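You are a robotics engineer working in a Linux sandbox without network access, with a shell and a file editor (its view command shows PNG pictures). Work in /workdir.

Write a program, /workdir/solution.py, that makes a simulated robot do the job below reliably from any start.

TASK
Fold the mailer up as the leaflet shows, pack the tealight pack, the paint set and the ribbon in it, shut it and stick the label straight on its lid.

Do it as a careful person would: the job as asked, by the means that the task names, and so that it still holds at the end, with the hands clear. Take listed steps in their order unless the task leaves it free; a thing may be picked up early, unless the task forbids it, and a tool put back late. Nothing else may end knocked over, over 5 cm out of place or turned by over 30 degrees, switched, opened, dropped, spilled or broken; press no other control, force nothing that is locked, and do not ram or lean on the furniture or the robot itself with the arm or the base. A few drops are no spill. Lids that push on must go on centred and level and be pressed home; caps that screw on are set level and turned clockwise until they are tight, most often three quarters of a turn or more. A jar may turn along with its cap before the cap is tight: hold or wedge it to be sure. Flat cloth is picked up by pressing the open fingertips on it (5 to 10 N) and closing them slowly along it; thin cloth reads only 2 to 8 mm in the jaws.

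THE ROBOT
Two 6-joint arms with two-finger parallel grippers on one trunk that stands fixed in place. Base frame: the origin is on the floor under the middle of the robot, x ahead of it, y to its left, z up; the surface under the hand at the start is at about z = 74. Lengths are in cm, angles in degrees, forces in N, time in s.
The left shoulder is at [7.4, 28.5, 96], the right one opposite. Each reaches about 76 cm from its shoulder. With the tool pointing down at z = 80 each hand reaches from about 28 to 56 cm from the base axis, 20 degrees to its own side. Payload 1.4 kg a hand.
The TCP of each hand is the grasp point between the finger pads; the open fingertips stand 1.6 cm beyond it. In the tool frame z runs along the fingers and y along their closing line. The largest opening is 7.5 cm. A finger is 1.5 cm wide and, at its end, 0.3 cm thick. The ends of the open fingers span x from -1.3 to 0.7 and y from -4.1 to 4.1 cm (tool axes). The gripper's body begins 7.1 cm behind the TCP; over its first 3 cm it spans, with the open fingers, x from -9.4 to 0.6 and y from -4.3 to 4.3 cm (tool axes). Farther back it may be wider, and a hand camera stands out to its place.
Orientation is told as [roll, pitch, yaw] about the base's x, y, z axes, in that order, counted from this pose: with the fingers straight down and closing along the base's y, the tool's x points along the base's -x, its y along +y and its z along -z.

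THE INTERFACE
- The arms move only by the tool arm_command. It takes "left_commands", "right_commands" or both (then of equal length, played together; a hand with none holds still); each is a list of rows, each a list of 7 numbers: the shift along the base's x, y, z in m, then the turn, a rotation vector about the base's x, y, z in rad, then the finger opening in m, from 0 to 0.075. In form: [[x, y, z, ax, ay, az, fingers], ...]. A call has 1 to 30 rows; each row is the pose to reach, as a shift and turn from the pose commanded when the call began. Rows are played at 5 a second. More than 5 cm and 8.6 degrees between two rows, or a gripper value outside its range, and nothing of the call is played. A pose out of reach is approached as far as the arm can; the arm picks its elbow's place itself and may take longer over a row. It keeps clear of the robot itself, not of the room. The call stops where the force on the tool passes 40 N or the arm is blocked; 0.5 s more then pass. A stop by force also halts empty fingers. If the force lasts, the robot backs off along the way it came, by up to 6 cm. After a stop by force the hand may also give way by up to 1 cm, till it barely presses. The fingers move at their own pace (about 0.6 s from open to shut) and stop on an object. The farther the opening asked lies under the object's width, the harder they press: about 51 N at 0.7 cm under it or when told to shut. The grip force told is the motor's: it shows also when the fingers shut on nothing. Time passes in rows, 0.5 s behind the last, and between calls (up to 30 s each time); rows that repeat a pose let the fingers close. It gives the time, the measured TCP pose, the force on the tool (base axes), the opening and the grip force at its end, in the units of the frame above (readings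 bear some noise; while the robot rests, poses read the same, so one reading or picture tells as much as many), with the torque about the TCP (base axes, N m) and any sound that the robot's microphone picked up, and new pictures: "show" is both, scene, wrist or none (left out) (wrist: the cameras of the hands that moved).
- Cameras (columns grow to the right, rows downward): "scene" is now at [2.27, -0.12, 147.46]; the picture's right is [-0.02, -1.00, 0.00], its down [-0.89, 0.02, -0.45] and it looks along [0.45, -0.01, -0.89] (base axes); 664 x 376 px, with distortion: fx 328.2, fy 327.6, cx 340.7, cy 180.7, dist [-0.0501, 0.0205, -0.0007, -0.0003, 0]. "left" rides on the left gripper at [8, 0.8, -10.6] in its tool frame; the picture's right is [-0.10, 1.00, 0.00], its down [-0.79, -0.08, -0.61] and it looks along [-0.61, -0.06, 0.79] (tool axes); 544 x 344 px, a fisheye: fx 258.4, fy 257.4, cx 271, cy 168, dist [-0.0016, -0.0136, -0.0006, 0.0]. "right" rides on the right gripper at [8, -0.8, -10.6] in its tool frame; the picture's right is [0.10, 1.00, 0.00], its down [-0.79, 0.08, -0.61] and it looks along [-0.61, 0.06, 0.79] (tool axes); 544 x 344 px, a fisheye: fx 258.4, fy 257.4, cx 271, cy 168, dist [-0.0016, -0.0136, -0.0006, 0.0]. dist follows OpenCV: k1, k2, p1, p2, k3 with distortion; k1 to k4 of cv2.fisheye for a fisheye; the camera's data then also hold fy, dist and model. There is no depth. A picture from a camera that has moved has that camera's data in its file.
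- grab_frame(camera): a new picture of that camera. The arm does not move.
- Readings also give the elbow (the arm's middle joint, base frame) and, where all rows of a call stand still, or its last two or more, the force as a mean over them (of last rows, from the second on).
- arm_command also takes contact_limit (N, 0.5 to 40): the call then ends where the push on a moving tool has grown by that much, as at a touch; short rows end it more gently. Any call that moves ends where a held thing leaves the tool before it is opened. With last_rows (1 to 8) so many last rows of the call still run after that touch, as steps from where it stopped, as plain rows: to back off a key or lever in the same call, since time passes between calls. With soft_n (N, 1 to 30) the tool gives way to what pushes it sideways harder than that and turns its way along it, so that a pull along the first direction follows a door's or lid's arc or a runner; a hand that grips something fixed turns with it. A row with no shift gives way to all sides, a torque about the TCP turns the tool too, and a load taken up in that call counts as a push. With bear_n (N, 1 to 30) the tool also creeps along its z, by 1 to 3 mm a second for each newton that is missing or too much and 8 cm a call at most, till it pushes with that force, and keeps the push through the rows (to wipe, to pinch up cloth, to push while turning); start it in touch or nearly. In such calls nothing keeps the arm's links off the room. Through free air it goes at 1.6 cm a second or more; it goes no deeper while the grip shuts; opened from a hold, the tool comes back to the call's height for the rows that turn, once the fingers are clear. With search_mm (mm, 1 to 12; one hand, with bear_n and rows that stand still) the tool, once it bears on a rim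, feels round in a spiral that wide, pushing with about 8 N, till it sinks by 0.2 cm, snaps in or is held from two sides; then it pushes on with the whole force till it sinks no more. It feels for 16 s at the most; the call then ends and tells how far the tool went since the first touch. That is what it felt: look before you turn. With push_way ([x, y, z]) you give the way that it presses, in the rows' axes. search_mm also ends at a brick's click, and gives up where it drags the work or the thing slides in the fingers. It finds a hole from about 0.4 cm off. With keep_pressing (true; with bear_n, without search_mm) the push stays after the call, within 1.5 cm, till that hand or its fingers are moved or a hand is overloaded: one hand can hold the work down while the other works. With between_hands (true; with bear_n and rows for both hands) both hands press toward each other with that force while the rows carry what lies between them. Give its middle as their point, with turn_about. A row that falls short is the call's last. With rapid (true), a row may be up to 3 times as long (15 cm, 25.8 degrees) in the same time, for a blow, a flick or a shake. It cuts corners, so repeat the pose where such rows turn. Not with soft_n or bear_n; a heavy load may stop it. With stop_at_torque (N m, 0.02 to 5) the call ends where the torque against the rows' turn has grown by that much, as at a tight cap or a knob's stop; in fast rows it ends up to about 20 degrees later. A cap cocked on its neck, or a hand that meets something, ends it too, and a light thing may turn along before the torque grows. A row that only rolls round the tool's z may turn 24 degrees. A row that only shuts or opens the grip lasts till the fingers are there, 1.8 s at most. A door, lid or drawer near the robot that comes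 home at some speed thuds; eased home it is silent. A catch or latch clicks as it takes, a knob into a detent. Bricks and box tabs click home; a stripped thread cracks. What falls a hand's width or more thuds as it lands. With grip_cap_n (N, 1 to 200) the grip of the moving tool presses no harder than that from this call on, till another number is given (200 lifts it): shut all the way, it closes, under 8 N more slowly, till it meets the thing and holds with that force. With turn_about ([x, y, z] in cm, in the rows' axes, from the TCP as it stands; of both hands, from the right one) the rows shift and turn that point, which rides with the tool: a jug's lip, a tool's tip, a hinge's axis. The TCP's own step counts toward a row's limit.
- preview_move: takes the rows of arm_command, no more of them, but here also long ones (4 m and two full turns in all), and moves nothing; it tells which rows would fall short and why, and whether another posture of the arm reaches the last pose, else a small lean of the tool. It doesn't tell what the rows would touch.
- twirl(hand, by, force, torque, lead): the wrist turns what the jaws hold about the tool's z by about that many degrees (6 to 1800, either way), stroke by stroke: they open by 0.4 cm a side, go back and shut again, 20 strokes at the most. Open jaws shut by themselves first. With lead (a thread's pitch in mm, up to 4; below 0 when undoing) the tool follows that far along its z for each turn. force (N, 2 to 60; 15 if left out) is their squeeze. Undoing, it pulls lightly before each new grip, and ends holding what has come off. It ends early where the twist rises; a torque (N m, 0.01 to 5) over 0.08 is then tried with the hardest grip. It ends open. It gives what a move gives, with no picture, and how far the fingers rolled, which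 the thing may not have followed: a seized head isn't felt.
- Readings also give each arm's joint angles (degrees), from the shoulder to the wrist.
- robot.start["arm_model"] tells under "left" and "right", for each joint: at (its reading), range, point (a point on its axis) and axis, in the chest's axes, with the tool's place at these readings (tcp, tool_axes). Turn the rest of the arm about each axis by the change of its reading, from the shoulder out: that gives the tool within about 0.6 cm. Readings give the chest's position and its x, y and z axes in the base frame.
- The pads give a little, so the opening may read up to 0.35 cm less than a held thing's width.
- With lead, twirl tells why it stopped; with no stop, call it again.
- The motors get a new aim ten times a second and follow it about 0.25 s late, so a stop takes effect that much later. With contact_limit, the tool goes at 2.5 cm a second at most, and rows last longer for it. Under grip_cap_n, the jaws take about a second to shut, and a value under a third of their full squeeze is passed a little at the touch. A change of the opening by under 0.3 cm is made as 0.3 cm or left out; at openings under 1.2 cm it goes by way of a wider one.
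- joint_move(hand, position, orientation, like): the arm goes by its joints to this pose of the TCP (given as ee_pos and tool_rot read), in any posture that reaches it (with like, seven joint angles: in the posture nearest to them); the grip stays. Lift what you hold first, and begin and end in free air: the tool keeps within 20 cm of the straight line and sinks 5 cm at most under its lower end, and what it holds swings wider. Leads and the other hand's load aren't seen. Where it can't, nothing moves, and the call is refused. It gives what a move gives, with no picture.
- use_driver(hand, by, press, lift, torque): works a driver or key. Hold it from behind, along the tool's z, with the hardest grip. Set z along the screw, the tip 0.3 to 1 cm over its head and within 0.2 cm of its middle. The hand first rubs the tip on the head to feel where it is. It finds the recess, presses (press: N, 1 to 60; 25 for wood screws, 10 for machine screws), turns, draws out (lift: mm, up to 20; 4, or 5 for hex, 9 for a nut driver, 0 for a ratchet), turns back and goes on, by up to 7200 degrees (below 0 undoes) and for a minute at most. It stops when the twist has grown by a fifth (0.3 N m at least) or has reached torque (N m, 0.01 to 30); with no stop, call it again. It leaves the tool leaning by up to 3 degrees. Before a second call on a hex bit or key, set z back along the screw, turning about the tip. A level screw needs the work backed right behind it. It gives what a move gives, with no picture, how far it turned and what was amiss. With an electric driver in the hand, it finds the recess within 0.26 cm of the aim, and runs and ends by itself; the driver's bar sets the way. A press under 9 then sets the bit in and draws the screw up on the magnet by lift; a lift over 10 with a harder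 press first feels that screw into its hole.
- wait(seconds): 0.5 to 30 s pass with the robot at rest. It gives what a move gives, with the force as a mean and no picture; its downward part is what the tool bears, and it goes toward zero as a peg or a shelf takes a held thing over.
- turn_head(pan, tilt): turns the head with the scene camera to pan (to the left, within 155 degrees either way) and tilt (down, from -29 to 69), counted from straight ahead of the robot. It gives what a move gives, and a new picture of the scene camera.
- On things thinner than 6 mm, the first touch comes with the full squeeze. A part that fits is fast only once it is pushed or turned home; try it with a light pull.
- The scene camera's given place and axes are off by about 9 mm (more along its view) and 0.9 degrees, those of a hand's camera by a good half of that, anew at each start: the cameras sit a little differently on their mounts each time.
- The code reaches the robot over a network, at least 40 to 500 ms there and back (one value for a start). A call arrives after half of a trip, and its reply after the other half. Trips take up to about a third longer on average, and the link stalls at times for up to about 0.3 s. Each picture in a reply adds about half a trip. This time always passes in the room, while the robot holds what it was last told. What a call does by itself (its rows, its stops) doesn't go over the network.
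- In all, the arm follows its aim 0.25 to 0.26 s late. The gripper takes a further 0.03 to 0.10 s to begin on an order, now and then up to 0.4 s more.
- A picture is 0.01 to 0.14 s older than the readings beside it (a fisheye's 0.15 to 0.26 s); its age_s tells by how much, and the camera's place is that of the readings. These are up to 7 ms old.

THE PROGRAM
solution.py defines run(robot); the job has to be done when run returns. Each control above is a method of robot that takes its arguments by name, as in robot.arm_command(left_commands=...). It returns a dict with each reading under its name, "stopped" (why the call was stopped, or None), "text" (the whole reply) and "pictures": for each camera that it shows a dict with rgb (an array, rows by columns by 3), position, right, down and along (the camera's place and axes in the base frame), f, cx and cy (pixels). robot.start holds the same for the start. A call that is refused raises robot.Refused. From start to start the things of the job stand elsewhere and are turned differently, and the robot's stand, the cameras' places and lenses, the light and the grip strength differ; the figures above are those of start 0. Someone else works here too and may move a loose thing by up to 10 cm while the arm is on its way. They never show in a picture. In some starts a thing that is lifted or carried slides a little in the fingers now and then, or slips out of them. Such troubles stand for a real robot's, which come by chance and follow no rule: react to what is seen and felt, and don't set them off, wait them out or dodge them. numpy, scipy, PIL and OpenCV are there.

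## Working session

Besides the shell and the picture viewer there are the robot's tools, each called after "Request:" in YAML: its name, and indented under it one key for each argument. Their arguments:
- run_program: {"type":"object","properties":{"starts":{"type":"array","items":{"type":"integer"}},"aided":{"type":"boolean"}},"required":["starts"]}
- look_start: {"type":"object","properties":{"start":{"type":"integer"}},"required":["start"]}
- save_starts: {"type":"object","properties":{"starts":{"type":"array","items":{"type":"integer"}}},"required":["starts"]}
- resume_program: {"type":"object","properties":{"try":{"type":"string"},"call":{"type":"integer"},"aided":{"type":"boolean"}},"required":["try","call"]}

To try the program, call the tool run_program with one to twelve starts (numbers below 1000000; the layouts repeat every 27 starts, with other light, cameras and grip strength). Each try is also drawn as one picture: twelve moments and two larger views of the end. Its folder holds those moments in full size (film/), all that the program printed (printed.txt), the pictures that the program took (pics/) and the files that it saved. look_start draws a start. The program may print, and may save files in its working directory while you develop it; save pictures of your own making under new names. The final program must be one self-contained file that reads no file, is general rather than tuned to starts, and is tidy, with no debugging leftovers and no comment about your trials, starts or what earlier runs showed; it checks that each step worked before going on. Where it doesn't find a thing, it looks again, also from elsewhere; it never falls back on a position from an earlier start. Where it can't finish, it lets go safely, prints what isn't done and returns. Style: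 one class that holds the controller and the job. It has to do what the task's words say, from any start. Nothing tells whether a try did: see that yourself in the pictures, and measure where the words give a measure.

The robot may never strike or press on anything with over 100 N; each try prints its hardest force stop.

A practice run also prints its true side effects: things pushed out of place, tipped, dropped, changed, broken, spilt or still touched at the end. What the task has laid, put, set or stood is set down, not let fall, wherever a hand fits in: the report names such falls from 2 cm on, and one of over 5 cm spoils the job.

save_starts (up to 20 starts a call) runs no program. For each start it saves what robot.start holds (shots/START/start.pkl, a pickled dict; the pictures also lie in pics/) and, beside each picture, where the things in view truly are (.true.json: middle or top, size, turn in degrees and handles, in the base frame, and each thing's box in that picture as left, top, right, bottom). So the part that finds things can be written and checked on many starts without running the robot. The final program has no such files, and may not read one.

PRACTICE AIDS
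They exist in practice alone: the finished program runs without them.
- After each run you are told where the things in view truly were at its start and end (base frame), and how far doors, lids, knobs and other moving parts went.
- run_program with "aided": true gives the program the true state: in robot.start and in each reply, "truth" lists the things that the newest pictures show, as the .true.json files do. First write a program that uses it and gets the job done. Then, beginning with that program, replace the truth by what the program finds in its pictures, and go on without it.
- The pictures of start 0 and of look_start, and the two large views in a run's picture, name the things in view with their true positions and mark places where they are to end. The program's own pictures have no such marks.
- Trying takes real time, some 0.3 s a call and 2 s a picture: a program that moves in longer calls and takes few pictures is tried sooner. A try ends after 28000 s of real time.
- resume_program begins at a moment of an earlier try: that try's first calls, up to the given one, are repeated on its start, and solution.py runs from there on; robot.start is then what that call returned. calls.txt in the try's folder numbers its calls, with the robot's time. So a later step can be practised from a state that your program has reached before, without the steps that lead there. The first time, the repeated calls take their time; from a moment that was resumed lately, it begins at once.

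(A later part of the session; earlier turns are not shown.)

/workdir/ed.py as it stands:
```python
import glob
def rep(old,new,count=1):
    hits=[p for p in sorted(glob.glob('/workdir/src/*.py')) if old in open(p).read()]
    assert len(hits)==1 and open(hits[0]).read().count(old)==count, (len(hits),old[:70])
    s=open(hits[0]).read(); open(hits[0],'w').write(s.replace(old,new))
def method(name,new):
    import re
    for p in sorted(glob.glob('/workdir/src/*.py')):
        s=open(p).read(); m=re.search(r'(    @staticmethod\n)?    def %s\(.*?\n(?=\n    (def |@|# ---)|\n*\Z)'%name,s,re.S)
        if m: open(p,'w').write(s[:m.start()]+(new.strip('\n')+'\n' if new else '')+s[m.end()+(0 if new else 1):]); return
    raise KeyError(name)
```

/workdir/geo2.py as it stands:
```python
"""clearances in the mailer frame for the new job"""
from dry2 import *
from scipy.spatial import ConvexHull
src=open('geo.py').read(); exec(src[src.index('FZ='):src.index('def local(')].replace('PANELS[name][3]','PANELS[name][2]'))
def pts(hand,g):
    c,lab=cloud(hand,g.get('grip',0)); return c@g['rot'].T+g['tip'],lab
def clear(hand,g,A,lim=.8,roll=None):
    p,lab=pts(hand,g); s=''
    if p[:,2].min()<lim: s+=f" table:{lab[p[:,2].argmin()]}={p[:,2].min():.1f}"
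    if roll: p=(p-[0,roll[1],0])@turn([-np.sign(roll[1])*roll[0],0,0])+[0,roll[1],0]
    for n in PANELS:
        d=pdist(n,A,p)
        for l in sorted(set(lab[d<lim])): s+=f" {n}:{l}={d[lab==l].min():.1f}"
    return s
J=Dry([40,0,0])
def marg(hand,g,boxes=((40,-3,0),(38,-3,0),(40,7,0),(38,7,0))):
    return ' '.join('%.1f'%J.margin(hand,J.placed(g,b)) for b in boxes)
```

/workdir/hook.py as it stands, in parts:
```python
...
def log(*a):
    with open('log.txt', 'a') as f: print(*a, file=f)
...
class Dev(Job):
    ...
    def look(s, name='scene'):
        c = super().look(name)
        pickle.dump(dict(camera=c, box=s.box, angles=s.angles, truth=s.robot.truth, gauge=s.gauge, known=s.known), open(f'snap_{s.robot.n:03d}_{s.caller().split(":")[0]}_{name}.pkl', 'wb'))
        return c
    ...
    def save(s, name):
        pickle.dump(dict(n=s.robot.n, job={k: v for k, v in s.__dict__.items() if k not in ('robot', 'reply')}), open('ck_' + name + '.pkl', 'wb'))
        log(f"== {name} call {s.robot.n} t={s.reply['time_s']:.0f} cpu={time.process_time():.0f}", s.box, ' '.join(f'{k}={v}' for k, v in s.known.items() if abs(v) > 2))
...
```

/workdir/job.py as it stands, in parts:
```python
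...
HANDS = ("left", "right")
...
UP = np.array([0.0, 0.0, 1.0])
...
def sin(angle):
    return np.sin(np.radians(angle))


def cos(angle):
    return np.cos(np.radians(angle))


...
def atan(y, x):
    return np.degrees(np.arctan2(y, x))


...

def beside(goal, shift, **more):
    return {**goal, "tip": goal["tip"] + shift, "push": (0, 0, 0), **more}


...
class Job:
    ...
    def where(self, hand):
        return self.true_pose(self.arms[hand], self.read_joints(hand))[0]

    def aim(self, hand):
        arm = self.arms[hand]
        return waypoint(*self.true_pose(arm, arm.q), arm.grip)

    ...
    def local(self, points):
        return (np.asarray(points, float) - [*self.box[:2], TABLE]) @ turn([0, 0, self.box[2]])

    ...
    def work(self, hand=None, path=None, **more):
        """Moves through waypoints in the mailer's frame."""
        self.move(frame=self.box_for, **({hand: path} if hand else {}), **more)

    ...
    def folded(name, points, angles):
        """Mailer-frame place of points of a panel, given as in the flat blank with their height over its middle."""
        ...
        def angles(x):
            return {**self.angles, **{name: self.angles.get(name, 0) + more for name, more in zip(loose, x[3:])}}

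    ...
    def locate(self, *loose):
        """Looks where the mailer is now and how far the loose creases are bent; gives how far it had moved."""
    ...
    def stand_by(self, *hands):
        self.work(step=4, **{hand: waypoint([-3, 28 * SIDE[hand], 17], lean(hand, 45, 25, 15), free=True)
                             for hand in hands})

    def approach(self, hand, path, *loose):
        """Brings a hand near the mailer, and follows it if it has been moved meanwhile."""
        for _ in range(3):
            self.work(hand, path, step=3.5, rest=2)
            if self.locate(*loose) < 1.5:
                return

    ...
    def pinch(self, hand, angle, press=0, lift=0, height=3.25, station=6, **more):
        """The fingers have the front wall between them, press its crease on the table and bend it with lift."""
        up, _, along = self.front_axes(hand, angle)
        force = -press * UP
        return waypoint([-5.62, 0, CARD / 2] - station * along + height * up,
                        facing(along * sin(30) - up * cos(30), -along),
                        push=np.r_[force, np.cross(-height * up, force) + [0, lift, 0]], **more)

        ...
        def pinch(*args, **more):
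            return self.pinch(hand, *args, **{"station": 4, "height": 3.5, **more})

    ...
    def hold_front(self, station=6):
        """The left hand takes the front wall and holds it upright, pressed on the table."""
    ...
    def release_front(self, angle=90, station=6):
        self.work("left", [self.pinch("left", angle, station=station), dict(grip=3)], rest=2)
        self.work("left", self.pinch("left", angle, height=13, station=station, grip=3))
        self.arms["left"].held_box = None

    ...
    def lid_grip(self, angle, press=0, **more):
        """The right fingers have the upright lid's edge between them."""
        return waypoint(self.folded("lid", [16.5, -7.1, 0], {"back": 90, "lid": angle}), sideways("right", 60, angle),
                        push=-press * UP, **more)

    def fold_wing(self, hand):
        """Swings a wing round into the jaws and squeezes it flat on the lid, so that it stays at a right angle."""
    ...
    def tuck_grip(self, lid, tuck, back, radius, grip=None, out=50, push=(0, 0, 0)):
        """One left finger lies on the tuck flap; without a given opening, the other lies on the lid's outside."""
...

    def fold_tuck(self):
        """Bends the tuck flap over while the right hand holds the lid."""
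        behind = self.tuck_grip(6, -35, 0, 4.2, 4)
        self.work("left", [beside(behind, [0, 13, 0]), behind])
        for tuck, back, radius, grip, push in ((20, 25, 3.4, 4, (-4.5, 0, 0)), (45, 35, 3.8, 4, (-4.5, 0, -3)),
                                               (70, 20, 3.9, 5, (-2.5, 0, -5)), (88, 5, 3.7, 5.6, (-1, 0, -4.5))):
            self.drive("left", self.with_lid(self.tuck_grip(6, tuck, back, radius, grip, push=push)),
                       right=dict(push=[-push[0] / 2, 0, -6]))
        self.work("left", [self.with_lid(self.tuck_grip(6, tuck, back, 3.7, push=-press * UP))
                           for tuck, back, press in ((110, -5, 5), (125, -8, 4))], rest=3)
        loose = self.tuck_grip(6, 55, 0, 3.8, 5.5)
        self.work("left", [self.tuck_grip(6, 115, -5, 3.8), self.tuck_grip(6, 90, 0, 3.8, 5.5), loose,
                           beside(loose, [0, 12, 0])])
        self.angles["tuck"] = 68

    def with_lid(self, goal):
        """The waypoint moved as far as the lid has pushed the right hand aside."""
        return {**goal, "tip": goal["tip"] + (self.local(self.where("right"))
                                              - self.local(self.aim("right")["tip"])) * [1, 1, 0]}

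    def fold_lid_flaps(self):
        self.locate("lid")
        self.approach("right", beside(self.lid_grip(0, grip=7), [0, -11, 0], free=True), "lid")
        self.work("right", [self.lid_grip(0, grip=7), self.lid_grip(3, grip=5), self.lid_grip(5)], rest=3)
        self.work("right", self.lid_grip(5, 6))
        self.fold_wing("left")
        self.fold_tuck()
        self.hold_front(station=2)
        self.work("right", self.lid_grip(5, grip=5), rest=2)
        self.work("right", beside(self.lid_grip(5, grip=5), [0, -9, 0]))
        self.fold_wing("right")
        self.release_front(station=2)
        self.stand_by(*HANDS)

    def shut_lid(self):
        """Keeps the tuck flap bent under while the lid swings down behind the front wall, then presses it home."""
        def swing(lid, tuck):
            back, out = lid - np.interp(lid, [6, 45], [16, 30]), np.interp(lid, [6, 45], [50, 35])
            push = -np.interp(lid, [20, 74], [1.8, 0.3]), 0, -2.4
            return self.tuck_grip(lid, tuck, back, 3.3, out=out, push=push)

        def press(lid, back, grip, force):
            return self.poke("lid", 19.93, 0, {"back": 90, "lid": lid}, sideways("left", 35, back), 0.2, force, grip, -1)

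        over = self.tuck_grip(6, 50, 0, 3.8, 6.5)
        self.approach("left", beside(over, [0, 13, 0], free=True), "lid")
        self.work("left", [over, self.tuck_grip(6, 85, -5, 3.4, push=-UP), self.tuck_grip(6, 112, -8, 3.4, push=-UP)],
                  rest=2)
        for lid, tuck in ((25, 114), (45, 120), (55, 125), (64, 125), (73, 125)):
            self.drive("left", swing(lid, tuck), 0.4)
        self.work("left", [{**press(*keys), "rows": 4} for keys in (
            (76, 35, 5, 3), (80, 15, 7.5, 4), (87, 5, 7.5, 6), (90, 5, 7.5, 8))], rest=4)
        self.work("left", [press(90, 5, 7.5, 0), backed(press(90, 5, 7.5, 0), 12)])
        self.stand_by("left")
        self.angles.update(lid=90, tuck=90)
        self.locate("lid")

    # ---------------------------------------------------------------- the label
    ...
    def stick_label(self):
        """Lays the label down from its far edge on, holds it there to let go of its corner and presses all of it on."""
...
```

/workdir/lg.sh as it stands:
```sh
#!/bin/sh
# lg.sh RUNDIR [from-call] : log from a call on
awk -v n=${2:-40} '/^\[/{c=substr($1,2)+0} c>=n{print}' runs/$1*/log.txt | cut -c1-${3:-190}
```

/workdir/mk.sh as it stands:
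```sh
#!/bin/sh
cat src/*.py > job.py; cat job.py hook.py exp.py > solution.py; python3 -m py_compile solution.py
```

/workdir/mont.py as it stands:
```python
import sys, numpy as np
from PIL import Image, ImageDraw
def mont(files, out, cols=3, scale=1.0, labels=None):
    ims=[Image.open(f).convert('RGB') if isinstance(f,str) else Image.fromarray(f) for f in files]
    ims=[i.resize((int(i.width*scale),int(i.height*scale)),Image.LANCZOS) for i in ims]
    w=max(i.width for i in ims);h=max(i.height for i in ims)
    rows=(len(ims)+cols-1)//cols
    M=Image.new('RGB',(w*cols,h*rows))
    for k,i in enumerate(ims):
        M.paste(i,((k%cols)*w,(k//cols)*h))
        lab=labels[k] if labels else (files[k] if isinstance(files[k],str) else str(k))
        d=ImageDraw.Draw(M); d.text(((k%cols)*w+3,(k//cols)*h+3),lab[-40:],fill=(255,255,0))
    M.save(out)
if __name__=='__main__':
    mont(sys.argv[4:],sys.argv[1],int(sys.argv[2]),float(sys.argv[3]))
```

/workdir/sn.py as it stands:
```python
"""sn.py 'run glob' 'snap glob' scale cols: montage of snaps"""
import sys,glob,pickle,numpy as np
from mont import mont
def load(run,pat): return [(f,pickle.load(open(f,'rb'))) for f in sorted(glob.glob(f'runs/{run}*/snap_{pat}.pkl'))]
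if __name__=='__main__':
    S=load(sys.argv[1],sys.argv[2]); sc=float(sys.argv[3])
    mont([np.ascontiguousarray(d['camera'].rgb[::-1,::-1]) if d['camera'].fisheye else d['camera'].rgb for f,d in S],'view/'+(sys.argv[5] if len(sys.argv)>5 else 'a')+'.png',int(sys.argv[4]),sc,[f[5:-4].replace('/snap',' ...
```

```bash
cd /workdir; for r in 060 061 062 063 064 065; do echo == $r; grep -h "\] [TVLP][0-9 ]" runs/${r}_start5/printed.txt | sed 's/lbe=90 //; s/lfe=90 //; s/r[bf]e=90 //g; s/[lr][iot]=[0-9]* //g; s/[BF]=[89][0-9] //g; s/| 4[0-9.]* -[0-9.]* 74.. //; s/R\[.*//' | cut -c1-140 | head -22; done
```

```text
== 060
   miss -0.7[302] T20: lw=92 L=6 rw=5 T=13 -87.0 0 | L[4.6,0.35,20.25] F[8,-2,2] g4.0 
   miss 0.3[303] T45: lw=92 L=6 rw=5 T=17 | 39.9 -5.8 74.1 -86.0 0 | L[4.63,0.43,20.14] F[7,0,4] g5.0 
   miss 1.6   miss 1.4   miss 1.2   miss 1.0   miss 0.9[309] T70: lw=92 L=6 rw=6 T=25 | 39.9 -5.8 74.1 -86.0 0 | L[4.88,0.52,19.23] F[6,0,12
   miss 1.2   miss 0.9   miss 0.7   miss 0.5[313] T90: lw=92 L=6 rw=6 T=27 | 39.9 -5.8 74.1 -86.0 0 | L[6.02,0.58,18.05] F[4,0,10] g6.0 
[314] V110: lw=92 L=6 rw=5 T=22 | 39.9 -5.8 74.1 -86.0 0 | L[5.2,0.12,17.5] F[2,1,10] g3.9 
[315] V130: lw=92 L=6 rw=6 T=23 | 39.8 -5.8 74.1 -86.0 0 | L[5.45,0.22,16.05] F[2,1,7] g3.4 
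[316] V150: lw=92 L=6 rw=6 T=20 | 39.8 -5.8 74.1 -86.0 0 | L[5.62,0.04,15.26] F[2,2,4] g2.4 
[318] T off: lw=92 L=5 rw=6 T=21 | 39.4 -5.7 74.2 -86.0 0 | L[5.42,0.7,19.33] F[2,1,0] g5.5 
[333] V85: lw=89 L=-3 rw=94 T=15 -94.0 0 | L[4.31,-0.28,18.95] F[1,1,8] g4.1
[334] V105: lw=89 L=-4 rw=94 T=14 -94.0 0 | L[4.51,-0.33,18.95] F[-1,2,7] g4.1
[335] V122: lw=89 L=-6 rw=94 T=17 -94.0 1 | L[5.35,-0.48,19.02] F[0,3,10] g3.8
[336] L25: lw=89 L=2 rw=94 T=18 -95.0 0 | L[3.44,-0.85,17.65] F[0,3,9] g3.8
[337] L45: lw=89 L=15 rw=94 T=17 -96.0 0 | L[1.72,-1.27,15.7] F[-1,3,11] g4.1
[338] L55: lw=89 L=26 rw=94 T=16 -97.0 0 | L[0.56,-1.63,14.63] F[-2,2,7] g4.1
[339] L62: lw=89 L=50 rw=94 T=9 -100.0 0 | L[-0.91,-1.47,11.51] F[1,0,3] g4.1
[340] L68: lw=89 L=63 rw=94 T=9 -100.0 0 | L[-1.82,-1.13,9.48] F[1,-2,2] g4.1
[341] L74: lw=89 L=68 rw=94 T=9 -100.0 0 | L[-2.15,-0.98,8.48] F[1,-1,2] g4.1
[342] P74: lw=89 L=71 rw=94 T=5 -98.0 0 | L[-3.62,-0.54,8.1] F[0,0,2] g5.0
[343] P77: lw=89 L=81 rw=94 T=9 -96.0 0 | L[-5.99,0.18,7.09] F[0,1,2] g7.5
[344] P85: lw=89 L=88 rw=94 T=-8 -96.0 0 | L[-6.19,0.3,6.46] F[-1,0,5] g7.5
== 061
   miss -0.4/1.0[302] T20: lw=92 L=8 rw=5 T=19 -88.0 0 | L[4.54,-0.54,22.32] F[5,-1,2] g4.0 
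   miss -0.4/0.8[303] T45: lw=92 L=8 rw=5 T=40 -88.0 0 | L[2.66,-0.56,21.45] F[6,-2,2] g4.0 
   miss -0.1/0.4[304] T70: lw=92 L=8 rw=4 T=66 -88.0 0 | L[2.59,-0.39,19.56] F[2,-2,4] g5.0 
   miss -3.2/3.8   miss -2.4/2.7   miss -0.9/1.1   miss -0.1/0.9[308] T90: lw=92 L=6 rw=4 T=39 -89.0 0 | L[3.85,-0.68,17.42] F[1,0,0] g6.0 
[309] V110: lw=92 L=6 rw=3 T=29 -89.0 0 | L[3.03,0.34,15.94] F[-2,1,8] g4.0 
[310] V130: lw=92 L=6 rw=3 T=23 -89.0 0 | L[3.22,0.17,16.22] F[-2,3,10] g3.8 
[311] V150: lw=92 L=7 rw=6 T=-4 -88.0 0 | L[5.22,-0.55,17.51] F[1,5,10] g3.4 
[313] T off: lw=92 L=7 rw=4 T=22 -89.0 0 | L[3.78,0.0,18.85] F[2,-1,0] g5.5 
[328] V85: lw=92 L=2 rw=93 T=21 -91.0 0 | L[3.61,-0.13,17.94] F[2,1,6] g4.0
[329] V105: lw=92 L=2 rw=93 T=19 -91.0 0 | L[3.66,-0.08,17.94] F[-2,1,7] g4.0
[330] V122: lw=92 L=-1 rw=93 T=24 -91.0 0 | L[4.27,-0.26,17.93] F[-2,2,9] g3.7
[331] L25: lw=92 L=3 rw=93 T=26 -91.0 0 | L[3.2,-0.95,17.36] F[2,2,7] g4.0
[332] L45: lw=92 L=10 rw=93 T=32 -92.0 0 | L[2.03,-1.14,15.86] F[0,2,9] g4.0
[333] L55: lw=92 L=20 rw=93 T=35 -94.0 0 | L[1.02,-1.63,14.98] F[-2,3,9] g4.0
[334] L62: lw=92 L=46 rw=93 T=22 -99.0 0 | L[-0.87,-1.55,11.8] F[0,-1,4] g4.0
[335] L68: lw=92 L=59 rw=93 T=14 -99.0 0 | L[-1.77,-1.25,9.81] F[0,0,4] g4.0
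[336] L74: lw=92 L=66 rw=93 T=12 -99.0 0 | L[-2.19,-1.15,8.67] F[0,1,3] g4.0
[337] P74: lw=92 L=74 rw=93 T=-10 -98.0 0 | L[-3.78,-0.5,8.02] F[0,0,2] g4.1
[338] P77: lw=92 L=79 rw=93 T=5 -98.0 0 | L[-5.83,0.17,7.31] F[0,0,3] g7.5
[339] P85: lw=92 L=88 rw=93 T=-16 -98.0 0 | L[-6.11,0.25,6.47] F[0,0,5] g7.5
== 062
   miss -0.4/0.9[302] T20: lw=92 L=8 rw=5 T=19 -88.0 0 | L[4.58,-0.49,22.25] F[5,-1,1] g4.0 
   miss -0.3/0.7[303] T45: lw=92 L=8 rw=5 T=40 -87.0 0 | L[2.72,-0.49,21.45] F[5,-1,2] g4.0 
   miss 0.1/0.4[304] T70: lw=92 L=8 rw=4 T=64 -88.0 0 | L[2.69,-0.35,19.7] F[2,-2,4] g5.0 
   miss -3.3/3.9   miss -2.6/2.9   miss -1.0/1.1   miss -0.0/0.9[308] T90: lw=92 L=6 rw=4 T=39 -89.0 0 | L[3.8,-0.72,17.51] F[2,0,0] g6.0 
[309] V110: lw=92 L=6 rw=3 T=29 -89.0 0 | L[2.94,0.34,15.87] F[-2,1,8] g4.0 
[310] V130: lw=92 L=6 rw=3 T=21 -89.0 0 | L[3.3,0.13,16.32] F[-2,3,9] g3.8 
[311] V150: lw=92 L=7 rw=5 T=-5 -88.0 0 | L[5.27,-0.53,17.47] F[0,4,10] g3.4 
[313] T off: lw=92 L=6 rw=4 T=22 -89.0 0 | L[3.72,0.08,18.6] F[0,1,-1] g5.5 
[328] V85: lw=91 L=2 rw=94 T=21 -90.0 0 | L[3.37,-0.14,17.93] F[1,2,7] g4.1
[329] V105: lw=91 L=1 rw=94 T=21 -90.0 0 | L[3.6,-0.13,17.93] F[-2,2,7] g4.1
[330] V122: lw=91 L=-2 rw=94 T=25 -90.0 0 | L[4.28,-0.25,17.87] F[-2,2,8] g3.8
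[331] L25: lw=91 L=6 rw=94 T=26 -90.0 0 | L[2.76,-1.41,17.35] F[2,2,8] g3.8
[332] L45: lw=91 L=9 rw=94 T=27 -90.0 0 | L[2.07,-1.53,16.12] F[0,3,9] g4.1
[333] L55: lw=91 L=13 rw=94 T=36 -90.0 0 | L[1.58,-1.61,15.59] F[-1,4,9] g4.1
[334] L62: lw=91 L=16 rw=94 T=42 -91.0 0 | L[1.24,-1.82,15.12] F[-2,3,12] g4.1
[335] L68: lw=91 L=26 rw=94 T=39 -92.0 0 | L[0.36,-2.36,14.24] F[-2,3,10] g4.1
[336] L74: lw=91 L=65 rw=94 T=17 -96.0 0 | L[-1.91,-1.35,8.94] F[0,-1,2] g4.1
[337] P74: lw=91 L=71 rw=94 T=5 -95.0 0 | L[-3.81,-0.57,8.04] F[0,-1,2] g5.0
[338] P77: lw=91 L=81 rw=94 T=11 -94.0 0 | L[-5.98,0.27,7.14] F[0,1,2] g7.5
[339] P85: lw=91 L=88 rw=94 T=-9 -95.0 0 | L[-6.24,0.36,6.48] F[-1,0,4] g7.5
== 063
   miss -0.1/0.9[302] T20: lw=92 L=6 rw=3 T=20 -89.0 0 | L[4.95,-0.65,22.27] F[5,0,1] g4.0 
   miss -0.6/0.8[303] T45: lw=92 L=6 rw=3 T=45 -89.0 0 | L[2.88,-0.7,21.16] F[3,-1,4] g4.0 
   miss -0.1/0.4[304] T70: lw=92 L=6 rw=3 T=68 -89.0 0 | L[2.97,-0.58,19.51] F[2,-2,5] g5.0 
   miss -2.1/2.6   miss -2.1/2.5   miss -2.0/2.3   miss -1.9/2.1[309] T90: lw=92 L=4 rw=2 T=64 -92.0 0 | L[7.7,-2.12,21.39] F[0,0,0] g5.6 
[310] V110: lw=92 L=4 rw=1 T=115 -92.0 0 | L[3.47,-0.4,15.53] F[0,-1,5] g3.9 
[311] V130: lw=92 L=5 rw=1 T=125 -92.0 0 | L[3.78,-0.55,15.14] F[1,-1,6] g3.3 
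[312] V145: lw=92 L=5 rw=1 T=137 -91.0 0 | L[4.12,-0.6,15.01] F[-2,1,4] g2.6 
[314] T off: lw=92 L=5 rw=1 T=79 -91.0 0 | L[3.69,-0.03,19.13] F[-1,0,-1] g5.5 
[329] V85: lw=92 L=7 rw=92 T=94 -92.0 0 | L[2.22,0.33,17.02] F[-1,2,0] g4.0
[330] V105: lw=92 L=8 rw=92 T=106 -92.0 0 | L[2.41,0.17,15.97] F[0,0,2] g4.0
[331] V122: lw=92 L=9 rw=92 T=120 -92.0 0 | L[2.66,0.13,15.18] F[-2,0,2] g3.7
[332] L25: lw=92 L=17 rw=92 T=126 -92.0 0 | L[0.97,-0.18,14.08] F[1,0,2] g3.7
[333] L45: lw=92 L=24 rw=92 T=131 -92.0 0 | L[-0.06,-0.48,12.78] F[1,0,3] g4.1
[334] L55: lw=92 L=33 rw=92 T=135 -92.0 0 | L[-0.79,-0.6,11.55] F[1,0,3] g4.1
[335] L62: lw=92 L=40 rw=92 T=136 -92.0 0 | L[-1.28,-0.64,10.52] F[0,1,5] g4.1
[336] L68: lw=92 L=48 rw=92 T=137 -92.0 0 | L[-1.75,-0.61,9.63] F[-1,0,4] g4.1
[337] L74: lw=92 L=55 rw=92 T=137 -92.0 0 | L[-1.99,-0.62,8.71] F[0,1,4] g4.1
[338] P74: lw=92 L=51 rw=92 T=127 -92.0 0 | L[-2.91,-0.7,9.04] F[0,0,3] g4.9
[339] P77: lw=92 L=45 rw=92 T=89 -92.0 0 | L[-3.93,-0.74,9.45] F[0,1,7] g7.5
[340] P85: lw=92 L=38 rw=92 T=97 -92.0 0 | L[-3.13,-0.77,9.51] F[0,1,10] g7.5
== 064
   miss 0.0[330] L25: lw=92 L=22 rw=92 T=109 -92.0 0 | L[-0.16,-0.52,14.74] F[2,-2,4] g3.6
   miss 0.1[331] L45: lw=92 L=43 rw=92 T=112 -92.0 0 | L[-2.38,-0.48,12.09] F[0,-1,4] g3.7
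   miss -0.7[332] L55: lw=92 L=60 rw=92 T=110 -92.0 0 | L[-3.51,-0.34,9.93] F[-1,0,4] g3.7
   miss -1.0[333] L64: lw=92 L=71 rw=92 T=107 -92.0 0 | L[-3.93,-0.15,8.21] F[0,-1,3] g3.7
   miss -0.9[334] L73: lw=92 L=80 rw=92 T=106 -92.0 0 | L[-4.03,0.04,6.81] F[-1,1,6] g3.7
[335] P75: lw=92 L=76 rw=92 T=101 -92.0 0 | L[-4.26,-0.04,7.09] F[1,0,0] g5.0
[336] P79: lw=92 L=85 rw=92 T=94 -92.0 0 | L[-6.3,0.66,6.46] F[0,1,1] g7.5
[337] P87: lw=92 L=91 rw=92 T=88 -92.0 0 | L[-6.36,0.75,6.13] F[-1,2,5] g7.5
[338] P90: lw=92 L=91 rw=92 T=88 -92.0 0 | L[-6.37,0.75,6.06] F[-2,1,12] g7.5
== 065
```

```bash
cd /workdir; cat > exp.py <<'E'
RESUME=('/workdir/runs/081_start5/ck_flaps.pkl','flaps'); UNTIL='flaps'
def extra(s):
    s.locate("lid")
    s.approach("right", beside(s.lid_grip(0, grip=7), [0, -11, 0], free=True), "lid")
    s.work("right", [s.lid_grip(0, grip=7), s.lid_grip(3, grip=5), s.lid_grip(5)], rest=3)
    s.work("right", s.lid_grip(5, 6))
    s.fold_wing("left"); s.save('tuck')
    behind = s.tuck_grip(6, -35, 0, 4.2, 4)
    s.work("left", [beside(behind, [0, 13, 0]), behind])
    K=np.array([(20, 25, 3.4, 4, -4.5, 0), (45, 35, 3.8, 4, -4.5, -3),(70, 20, 3.9, 5, -2.5, -5), (88, 5, 3.7, 5.6, -1, -4.5)])
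    for t in (0,1,2,2.25,2.5,2.75,3):
        tuck,back,radius,grip,fx,fz=[np.interp(t,range(4),k) for k in K.T]
        s.work("left", s.with_lid(s.tuck_grip(6, tuck, back, radius, grip, push=(fx,0,fz))), right=dict(push=[-fx / 2, 0, -6]),rest=2)
        if t>=2: s.look('left')
    s.look()
E
./mk.sh
```

```text
(no output)
```

Request:
resume_program:
  try: "081_start5"
  call: 283
  aided: true

```text
start 5: the program ran to its end; ended at 673 s after 27 calls; force stops 0; side effects: parcel lid is still touched; parcel right dust is still touched; picture: runs/082_start5/film.png
truly, at the start (base frame, cm): mailer middle [42.6, -3.6, 74.1], turned -86.0 degrees; tealight pack middle [42.2, -40.5, 75.9], turned -73.0 degrees; mailer inside top [43.0, -3.6, 74.3], turned -86.0 degrees; paint set middle [50.9, -38.3, 75.9], turned -80.0 degrees; ribbon middle [59.6, -36.1, 75.8], turned -76.0 degrees; label middle [54.5, 31.0, 81.5], turned -90.0 degrees; mailer left front ear middle [33.0, 7.7, 74.1], turned to -0.0 degrees (shut 90.0, open 0.0); mailer front wall middle [33.8, -4.3, 74.1], turned to -0.0 degrees (shut 90.0, open 0.0); mailer left outer wall middle [41.6, 9.4, 74.1], turned to -0.0 degrees (shut 90.0, open 0.0); mailer left wall top middle [41.3, 12.8, 74.1], turned to 0.0 degrees (shut 90.0, open 0.0); mailer left inner wall middle [41.0, 16.3, 74.1], turned to 0.0 degrees (shut 90.0, open 0.0); mailer left back ear middle [50.3, 9.0, 74.1], turned to 0.0 degrees (shut 90.0, open 0.0); mailer right front ear middle [34.9, -16.2, 74.1], turned to -0.0 degrees (shut 90.0, open 0.0); mailer back wall middle [51.4, -2.9, 74.1], turned to -0.0 degrees (shut 90.0, open 0.0); mailer right outer wall middle [43.6, -16.6, 74.1], turned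 to -0.0 degrees (shut 90.0, open 0.0); mailer right wall top middle [43.8, -20.0, 74.1], turned to 0.0 degrees (shut 90.0, open 0.0)
truly, at the end (base frame, cm): mailer middle [41.0, -4.2, 74.1], turned -89.0 degrees; tealight pack middle [40.0, 1.4, 75.3], turned 5.0 degrees; mailer inside top [41.4, -4.2, 74.3], turned -89.0 degrees; paint set middle [40.7, -9.8, 75.3], turned -1.0 degrees; ribbon middle [39.8, -4.4, 75.2], turned -68.0 degrees; label middle [54.5, 31.0, 81.5], turned -90.0 degrees; mailer right lid wing middle [46.0, -15.1, 85.9], turned to 1.6 degrees (shut 90.0, open 0.0); mailer tuck flap middle [43.1, -4.1, 93.1], turned to 43.3 degrees (shut 90.0, open 0.0); mailer lid middle [45.9, -4.1, 85.9], turned to 5.6 degrees (shut 90.0, open 0.0); mailer right wall top middle [41.1, -13.7, 80.5], turned to 82.2 degrees (shut 90.0, open 0.0); mailer left lid wing middle [43.4, 4.5, 85.7], turned to 91.9 degrees (shut 90.0, open 0.0); mailer right inner wall middle [41.1, -13.3, 77.4], turned to 97.1 degrees (shut 90.0, open 0.0); mailer right outer wall middle [41.1, -14.0, 77.3], turned to 89.6 degrees (shut 90.0, open 0.0); mailer left wall top middle [40.8, 5.3, 80.4], turned to 91.2 degrees (shut 90.0, open 0.0); mailer back wall middle [46.6, -4.1, 77.3], turned to 91.0 degrees (shut 90.0, open 0.0); mailer left inner wall middle [40.8, 5.0, 77.3], turned to 88.1 degrees (shut 90.0, open 0.0)
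truly, parts that move: mailer left front ear turns from 90 (shut) to 0 (open) degrees: -0 at the start, -0 to -0 on the way, -0 at the end; mailer front wall turns from 90 (shut) to 0 (open) degrees: -0 at the start, -0 to 89.5 on the way, 89.5 at the end; mailer left outer wall turns from 90 (shut) to 0 (open) degrees: -0 at the start, -0 to 89.6 on the way, 89.6 at the end; mailer left wall top turns from 90 (shut) to 0 (open) degrees: 0 at the start, 0 to 91.3 on the way, 91.2 at the end; mailer left inner wall turns from 90 (shut) to 0 (open) degrees: 0 at the start, 0 to 88.1 on the way, 88.1 at the end; mailer left back ear turns from 90 (shut) to 0 (open) degrees: 0 at the start, 0 to 0 on the way, 0 at the end; mailer right front ear turns from 90 (shut) to 0 (open) degrees: -0 at the start, -0 to 89.5 on the way, 89.5 at the end; mailer back wall turns from 90 (shut) to 0 (open) degrees: -0 at the start, -0 to 91.2 on the way, 91 at the end
```

```bash
cd /workdir; ./lg.sh 082 295 150; python3 sn.py 082 '3*' 0.8 3
```

```text
[295] fold_wing:1198  lw=172 | d[-0.0,0.1,0] L[4.9,5.9,12.4]F[-3,2,2]g0.6/60
[296] fold_wing:1199  lw=92 | d[-0.0,0.2,0] L[5.1,15.0,11.6]F[1,-1,-1]g6.6/0
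== tuck call 296 t=656 cpu=1 [40.34 -4.1   0.02] ri=97 rt=82 rfe=90 li=88 ro=90 lt=91 lfe=90 lo=90 lbe=90 lw=92 B=91 L=4 F=90 rbe=90
[297] extra:1472   | d[-0.0,0.2,0] L[8.4,-0.2,20.8]F[-2,1,0]g4.0/0
[298] extra:1476  T=22 L=6 | d[-0.0,0.1,1] L[4.6,-0.5,22.2]F[4,1,2]g3.9/0 R[5.4,-7.2,11.0]F[-4,-2,6]g0.2/60
[299] extra:1476  T=43 | d[-0.0,0.1,1] L[2.8,-0.5,21.3]F[5,-1,4]g3.9/0 R[5.3,-7.2,11.0]F[-2,-3,5]g0.2/60
[300] extra:1476  T=74 | d[-0.0,0.1,2] L[2.8,-0.3,19.2]F[0,0,5]g5.0/0 R[5.3,-7.2,11.0]F[-4,-2,4]g0.2/60
[302] extra:1476  T=48 | d[-0.0,0.1,1] L[1.4,0.2,17.6]F[0,0,4]g5.0/1 R[5.4,-7.2,11.0]F[-1,0,4]g0.2/60
[304] extra:1476  T=43 | d[0.1,0.1,1] L[1.9,0.3,17.3]F[-1,0,2]g5.3/0 R[5.4,-7.1,11.0]F[0,0,4]g0.2/60
[306] extra:1476   | d[0.1,0.1,1] L[2.2,0.8,15.7]F[0,0,-1]g5.3/1 R[5.4,-7.2,11.0]F[0,-1,4]g0.2/60
[308] extra:1476   | d[0.1,0.1,1] L[2.2,1.2,15.1]F[0,0,-1]g5.6/0 R[5.3,-7.2,11.0]F[-1,0,4]g0.2/60
```

View /workdir/view/a.png

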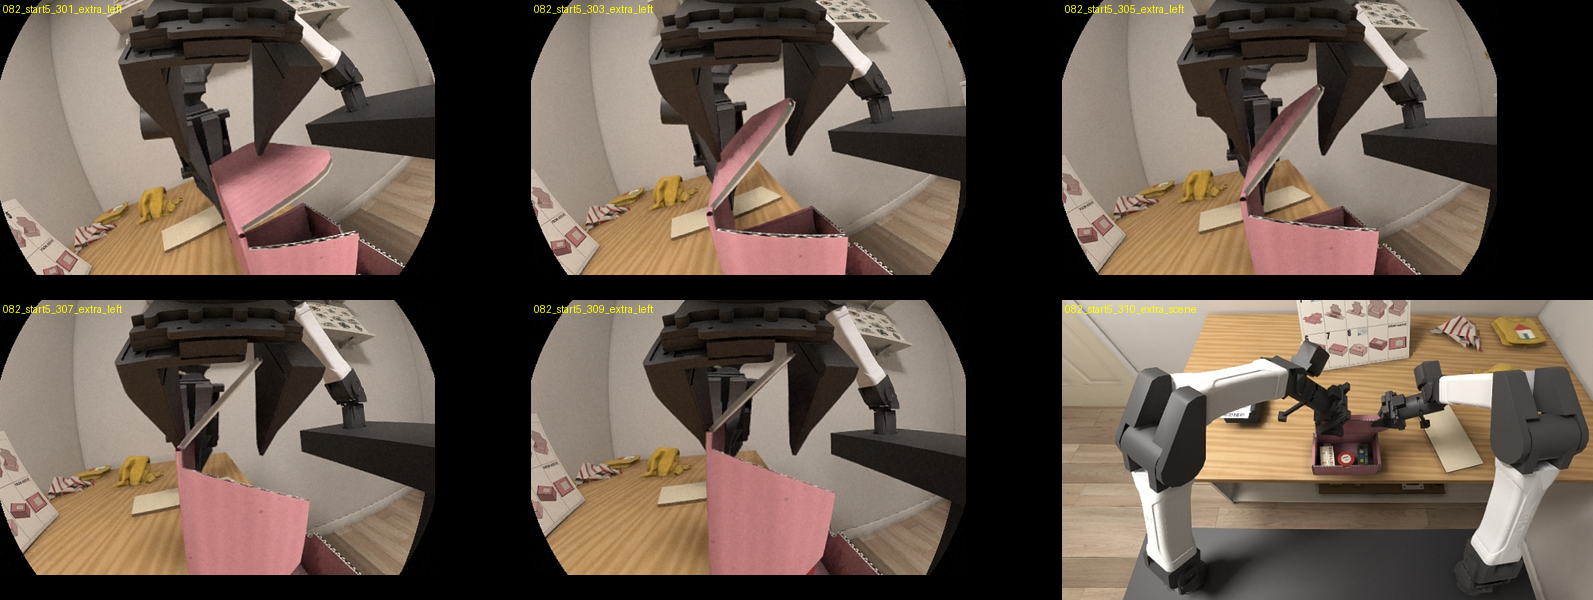

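```bash
cd /workdir; cat > exp.py <<'E'
RESUME=('/workdir/runs/082_start5/ck_tuck.pkl','flaps'); UNTIL='flaps'
def extra(s):
    behind = s.tuck_grip(6, -35, 0, 4.2, 4)
    s.work("left", [beside(behind, [0, 13, 0]), behind])
    for tuck,back,radius,grip,fx,fz in [(20, 25, 3.4, 4, -4.5, 0), (45, 25, 3.4, 4.2, -3.5, -3.5),(68, 0, 3.3, 4.8, -.5, -5.5), (88, -15, 3.2, 4.6, 0.5, -6.5),(105,-12,3.4,None,0,-6),(125,-8,3.7,None,0,-4),(135,-8,3.7,None,0,-3)]:
        s.work("left", s.with_lid(s.tuck_grip(6, tuck, back, radius, grip, push=(fx,0,fz))), right=dict(push=[-fx / 2, 0, -6]),rest=2)
        log('   miss',s.where('left')-s.aim('left')['tip'])
        if tuck>40: s.look('left')
    loose = s.tuck_grip(6, 55, 0, 3.8, 5.5)
    s.work("left", [s.tuck_grip(6, 115, -5, 3.8), s.tuck_grip(6, 90, 0, 3.8, 5.5), loose,beside(loose, [0, 12, 0])])
    s.look()
E
./mk.sh
```

```text
(no output)
```

Request:
resume_program:
  try: "082_start5"
  call: 296
  aided: true

```text
start 5: the program ran to its end; ended at 678 s after 16 calls; force stops 0; side effects: parcel lid is still touched; parcel right dust is still touched; picture: runs/083_start5/film.png
truly, at the start (base frame, cm): mailer middle [42.6, -3.6, 74.1], turned -86.0 degrees; tealight pack middle [42.2, -40.5, 75.9], turned -73.0 degrees; mailer inside top [43.0, -3.6, 74.3], turned -86.0 degrees; paint set middle [50.9, -38.3, 75.9], turned -80.0 degrees; ribbon middle [59.6, -36.1, 75.8], turned -76.0 degrees; label middle [54.5, 31.0, 81.5], turned -90.0 degrees; mailer left front ear middle [33.0, 7.7, 74.1], turned to -0.0 degrees (shut 90.0, open 0.0); mailer front wall middle [33.8, -4.3, 74.1], turned to -0.0 degrees (shut 90.0, open 0.0); mailer left outer wall middle [41.6, 9.4, 74.1],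 turned to -0.0 degrees (shut 90.0, open 0.0); mailer left wall top middle [41.3, 12.8, 74.1], turned to 0.0 degrees (shut 90.0, open 0.0); mailer left inner wall middle [41.0, 16.3, 74.1], turned to 0.0 degrees (shut 90.0, open 0.0); mailer left back ear middle [50.3, 9.0, 74.1], turned to 0.0 degrees (shut 90.0, open 0.0); mailer right front ear middle [34.9, -16.2, 74.1], turned to -0.0 degrees (shut 90.0, open 0.0); mailer back wall middle [51.4, -2.9, 74.1], turned to -0.0 degrees (shut 90.0, open 0.0); mailer right outer wall middle [43.6, -16.6, 74.1], turned to -0.0 degrees (shut 90.0, open 0.0); mailer right wall top middle [43.8, -20.0, 74.1], turned to 0.0 degrees (shut 90.0, open 0.0)
truly, at the end (base frame, cm): mailer middle [40.1, -3.8, 74.2], turned -88.0 degrees; tealight pack middle [39.0, 1.9, 75.3], turned 6.0 degrees; mailer inside top [40.5, -3.7, 74.3], turned -88.0 degrees; paint set middle [39.8, -9.3, 75.3], turned 0.0 degrees; ribbon middle [38.8, -3.9, 75.2], turned -67.0 degrees; label middle [54.5, 31.0, 81.5], turned -90.0 degrees; mailer right lid wing middle [45.3, -14.6, 85.9], turned to 2.3 degrees (shut 90.0, open 0.0); mailer right wall top middle [40.3, -13.3, 80.5], turned to 82.2 degrees (shut 90.0, open 0.0); mailer lid middle [45.1, -3.6, 85.9], turned to 4.1 degrees (shut 90.0, open 0.0); mailer left lid wing middle [42.6, 4.9, 85.7], turned to 91.9 degrees (shut 90.0, open 0.0); mailer right inner wall middle [40.3, -12.9, 77.4], turned to 97.1 degrees (shut 90.0, open 0.0); mailer right outer wall middle [40.4, -13.6, 77.3], turned to 89.6 degrees (shut 90.0, open 0.0); mailer tuck flap middle [43.3, -3.7, 93.9], turned to 21.9 degrees (shut 90.0, open 0.0); mailer back wall middle [45.7, -3.6, 77.3], turned to 91.2 degrees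 (shut 90.0, open 0.0); mailer left wall top middle [39.8, 5.8, 80.4], turned to 91.2 degrees (shut 90.0, open 0.0); mailer front wall middle [34.4, -3.9, 77.3], turned to 89.5 degrees (shut 90.0, open 0.0)
truly, parts that move: mailer left front ear turns from 90 (shut) to 0 (open) degrees: -0 at the start, -0 to -0 on the way, -0 at the end; mailer front wall turns from 90 (shut) to 0 (open) degrees: -0 at the start, -0 to 89.5 on the way, 89.5 at the end; mailer left outer wall turns from 90 (shut) to 0 (open) degrees: -0 at the start, -0 to 89.6 on the way, 89.6 at the end; mailer left wall top turns from 90 (shut) to 0 (open) degrees: 0 at the start, 0 to 91.3 on the way, 91.2 at the end; mailer left inner wall turns from 90 (shut) to 0 (open) degrees: 0 at the start, 0 to 88.1 on the way, 88.1 at the end; mailer left back ear turns from 90 (shut) to 0 (open) degrees: 0 at the start, 0 to 0 on the way, 0 at the end; mailer right front ear turns from 90 (shut) to 0 (open) degrees: -0 at the start, -0 to 89.5 on the way, 89.5 at the end; mailer back wall turns from 90 (shut) to 0 (open) degrees: -0 at the start, -0 to 91.2 on the way, 91.2 at the end
```

```bash
cd /workdir; ./lg.sh 083 295 150; python3 sn.py 083 '3*left' 0.7 3
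```

```text
[297] extra:1467   | d[-0.0,0.2,0] L[8.4,-0.2,20.8]F[-2,0,-1]g4.0/0
[298] extra:1469  T=22 L=6 | d[0.1,0.1,1] L[4.6,-0.5,22.1]F[5,0,2]g3.9/0 R[5.4,-7.2,11.0]F[-3,-2,6]g0.2/60
   miss [-0.45 -0.47  0.7 ]
[299] extra:1469  T=36 | d[0.1,0.1,1] L[3.7,-0.5,21.2]F[5,0,4]g4.2/0 R[5.4,-7.2,11.0]F[-4,-2,4]g0.2/60
   miss [-0.4  -0.4   0.54]
[301] extra:1469  T=38 | d[0.1,0.1,1] L[4.8,-0.4,19.7]F[0,0,6]g4.8/0 R[5.3,-7.1,11.0]F[-2,-1,3]g0.2/60
   miss [ 0.89 -0.26  1.12]
[303] extra:1469  T=42 | d[0.1,0.1,1] L[5.6,-0.2,18.0]F[1,1,8]g4.5/0 R[5.2,-7.1,11.0]F[-1,-1,4]g0.2/60
   miss [ 2.11 -0.13  1.14]
[305] extra:1469  T=34 | d[0.1,0.1,1] L[5.7,-0.2,18.0]F[5,1,10]g3.8/0 R[5.2,-7.1,11.0]F[-2,-1,2]g0.2/60
   miss [ 2.61 -0.16  1.93]
[307] extra:1469  T=22 | d[0.1,0.1,1] L[6.0,-0.3,17.6]F[4,1,7]g3.4/0 R[5.3,-7.1,11.0]F[-3,-1,4]g0.2/60
   miss [ 2.77 -0.24  2.62]
[309] extra:1469   | d[0.1,0.1,1] L[6.0,-0.9,17.5]F[1,0,7]g3.1/0 R[5.3,-7.1,11.0]F[-1,0,2]g0.2/60
   miss [ 2.53 -0.85  2.99]
[311] extra:1473  L=4 | d[-0.8,0.5,2] L[3.8,12.2,19.0]F[2,0,0]g5.5/0
```

```bash
cd /workdir; ls runs | tail -3
```

```text
081_start5
082_start5
083_start5
```

View /workdir/view/a.png

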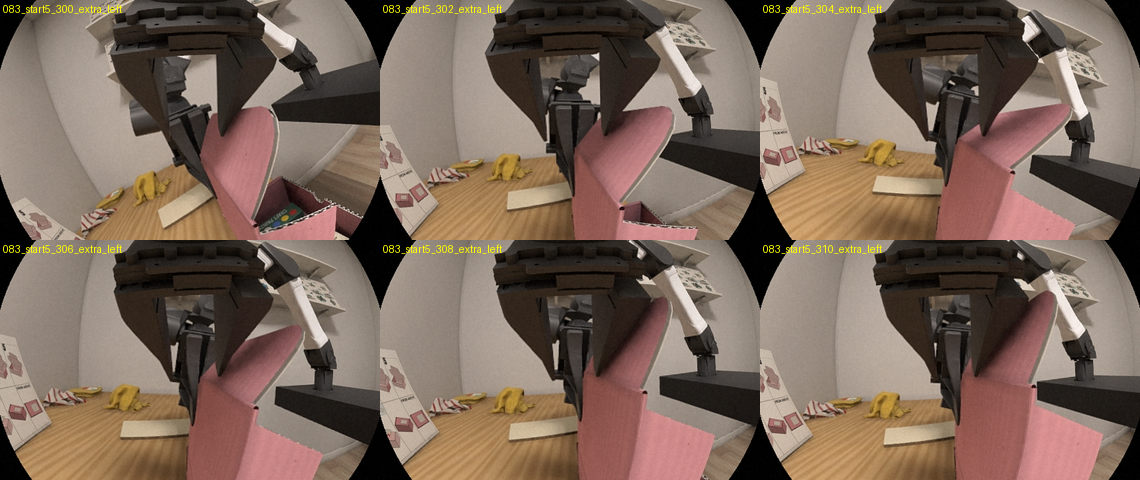

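```bash
cd /workdir; python3 - <<'E'
from ed import *
method('fold_tuck','''
    def fold_tuck(self):
        """Bends the tuck flap over in small steps, always pushing square on it, while the right hand holds the lid."""
        behind = self.tuck_grip(6, -35, 0, 4.2, 4)
        self.work("left", [beside(behind, [0, 13, 0], free=True), behind, self.tuck_grip(6, -5, 10, 3.7, 4)])
        tuck, force = 0, 2.5
        for _ in range(25):
            ahead = tuck + 12
            back, grip = (np.interp(ahead, [10, 40, 70, 100], keys) for keys in ([15, 25, 12, -5], [4, 4, 4.6, 5]))
            push = -(force + ahead / 40) * np.array([cos(ahead + 3), 0, sin(ahead + 3)])
            goal = self.tuck_grip(6, ahead, back, 3.7, grip, push=push)
            self.work(left=beside(goal, self.lid_shift(), push=push), right=dict(push=[-push[0] / 2, 0, -6]), rest=2)
            u, _, z = (self.local(self.where("left")) - goal["rot"][:, 1] * grip / 2 - self.lid_shift()
                       - self.folded("tuck", [22.95, 0, 0], {"back": 90, "lid": 6}))
            tuck = atan(-u, z) - 2
            force += np.clip((ahead - tuck - 2) / 12, -0.6, 0.7)
            if tuck > 98 or not 2 < np.hypot(u, z) < 5.4:
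                break
        bent = tuck > 98 and 2 < np.hypot(u, z) < 5.4
        if bent:
            self.work("left", [beside(self.tuck_grip(6, tuck, -8, 3.7), self.lid_shift(), push=-press * UP, rows=4)
                               for tuck, press in ((115, 6), (130, 5), (148, 3.5))], rest=3)
            self.work("left", [self.tuck_grip(6, 115, -5, 3.8), self.tuck_grip(6, 90, 0, 3.8, 5.5)])
        loose = self.tuck_grip(6, 50, 0, 4.4, 6.5)
        self.work("left", [beside(loose, (0 if bent else 3) * UP), beside(loose, [0, 12, 3])], right=dict(push=-6 * UP))
        return bent
''')
method('with_lid','''
    def lid_shift(self):
        """How far the lid has pushed the right hand aside."""
        return (self.local(self.where("right")) - self.local(self.aim("right")["tip"])) * [1, 1, 0]
''')
rep('''        self.fold_tuck()
        self.hold_front(station=2)
''','''        if not any(self.fold_tuck() for _ in range(3)):
            raise RuntimeError("the tuck flap can't be bent")
        self.angles["tuck"] = 78
        hold = self.pinch("left", 90, station=2)
        clear = beside(hold, [-1.8, 0, 0], grip=5)
        self.work("left", [beside(clear, [-2, 15, 13], free=True), beside(clear, 6 * UP), clear, hold], rest=3)
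        self.work("left", self.pinch("left", 90, 10, station=2))
''')
rep('''        self.release_front(station=2)
        self.stand_by(*HANDS)
''','''        self.work("left", [hold, {**clear, "rows": 4}, beside(clear, 6 * UP)])
        self.stand_by(*HANDS)
''')
rep('''            push = -np.interp(lid, [20, 74], [1.8, 0.3]), 0, -2.4
            return self.tuck_grip(lid, tuck, back, 3.3, out=out, push=push)
''','''            push = np.interp(lid, [20, 50], [-0.8, 0]), 0, np.interp(lid, [20, 60], [-3.4, -2.4])
            return self.tuck_grip(lid, tuck, back, 3.6, out=out, push=push)
''')
rep('''        self.work("left", [over, self.tuck_grip(6, 85, -5, 3.4, push=-UP), self.tuck_grip(6, 112, -8, 3.4, push=-UP)],
                  rest=2)
        for lid, tuck in ((25, 114), (45, 120), (55, 125), (64, 125), (73, 125)):
''','''        self.work("left", [over, self.tuck_grip(6, 88, -5, 3.5, 5, push=-UP),
                           *(self.tuck_grip(6, tuck, -8, 3.6, push=-2 * UP) for tuck in (110, 128))], rest=2)
        for lid, tuck in ((25, 130), (45, 132), (55, 132), (65, 132), (75, 128)):
''')
rep('''        self.angles.update(lid=90, tuck=90)
        self.locate("lid")
''','''        self.angles.update(lid=90, tuck=90, left_wing=92, right_wing=92)
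        self.locate("lid")
''')
rep('''def beside(goal, shift, **more):
    return {**goal, "tip": goal["tip"] + shift, "push": (0, 0, 0), **more}''','''def beside(goal, shift, **more):
    return {**goal, "tip": goal["tip"] + shift, "push": (0, 0, 0), **more}''')
rep('''        self.work("right", self.lid_grip(5, 6))
        self.fold_wing("left")
''','''        self.work("right", self.lid_grip(5, 6))
        self.fold_wing("left")
        self.fold_rest()

    def fold_rest(self):
''')
E
cat > exp.py <<'E'
RESUME=('/workdir/runs/082_start5/ck_tuck.pkl','flaps'); UNTIL='flaps'
def extra(s):
    s.fold_rest(); s.save('shut'); s.shut_lid(); s.save('label'); s.stick_label(); s.save('end')
E
./mk.sh; cat > t4.py <<'E'
from geo2 import *
hold = J.pinch("left", 90, station=2); cl = beside(hold, [-1.8, 0, 0], grip=5)
A=dict(front=90,back=90,lid=6,tuck=80,left_wing=92,left_outer=90,left_top=90,left_inner=90,left_front_ear=90,left_back_ear=90)
for g in (hold,cl,beside(cl,3*UP),beside(cl,6*UP),beside(cl,[-1,7,9])): print(clear('left',g,A,1.2),marg('left',g))
E
python3 t4.py
```

```text
 front:f+=-0.1 front:f-=-0.0 tuck:body=0.2 tuck:rack=0.9 left_wing:body=1.0 16.0 14.9 12.5 11.3
 front:f+=0.6 tuck:rack=1.0 15.0 14.0 11.4 10.3
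 front:f+=0.6 tuck:f+=1.2 tuck:rack=-0.1 15.5 14.5 12.0 10.9
 tuck:f+=1.2 tuck:rack=0.5 15.6 15.2 12.8 11.7
 13.9 13.0 11.9 10.9
```

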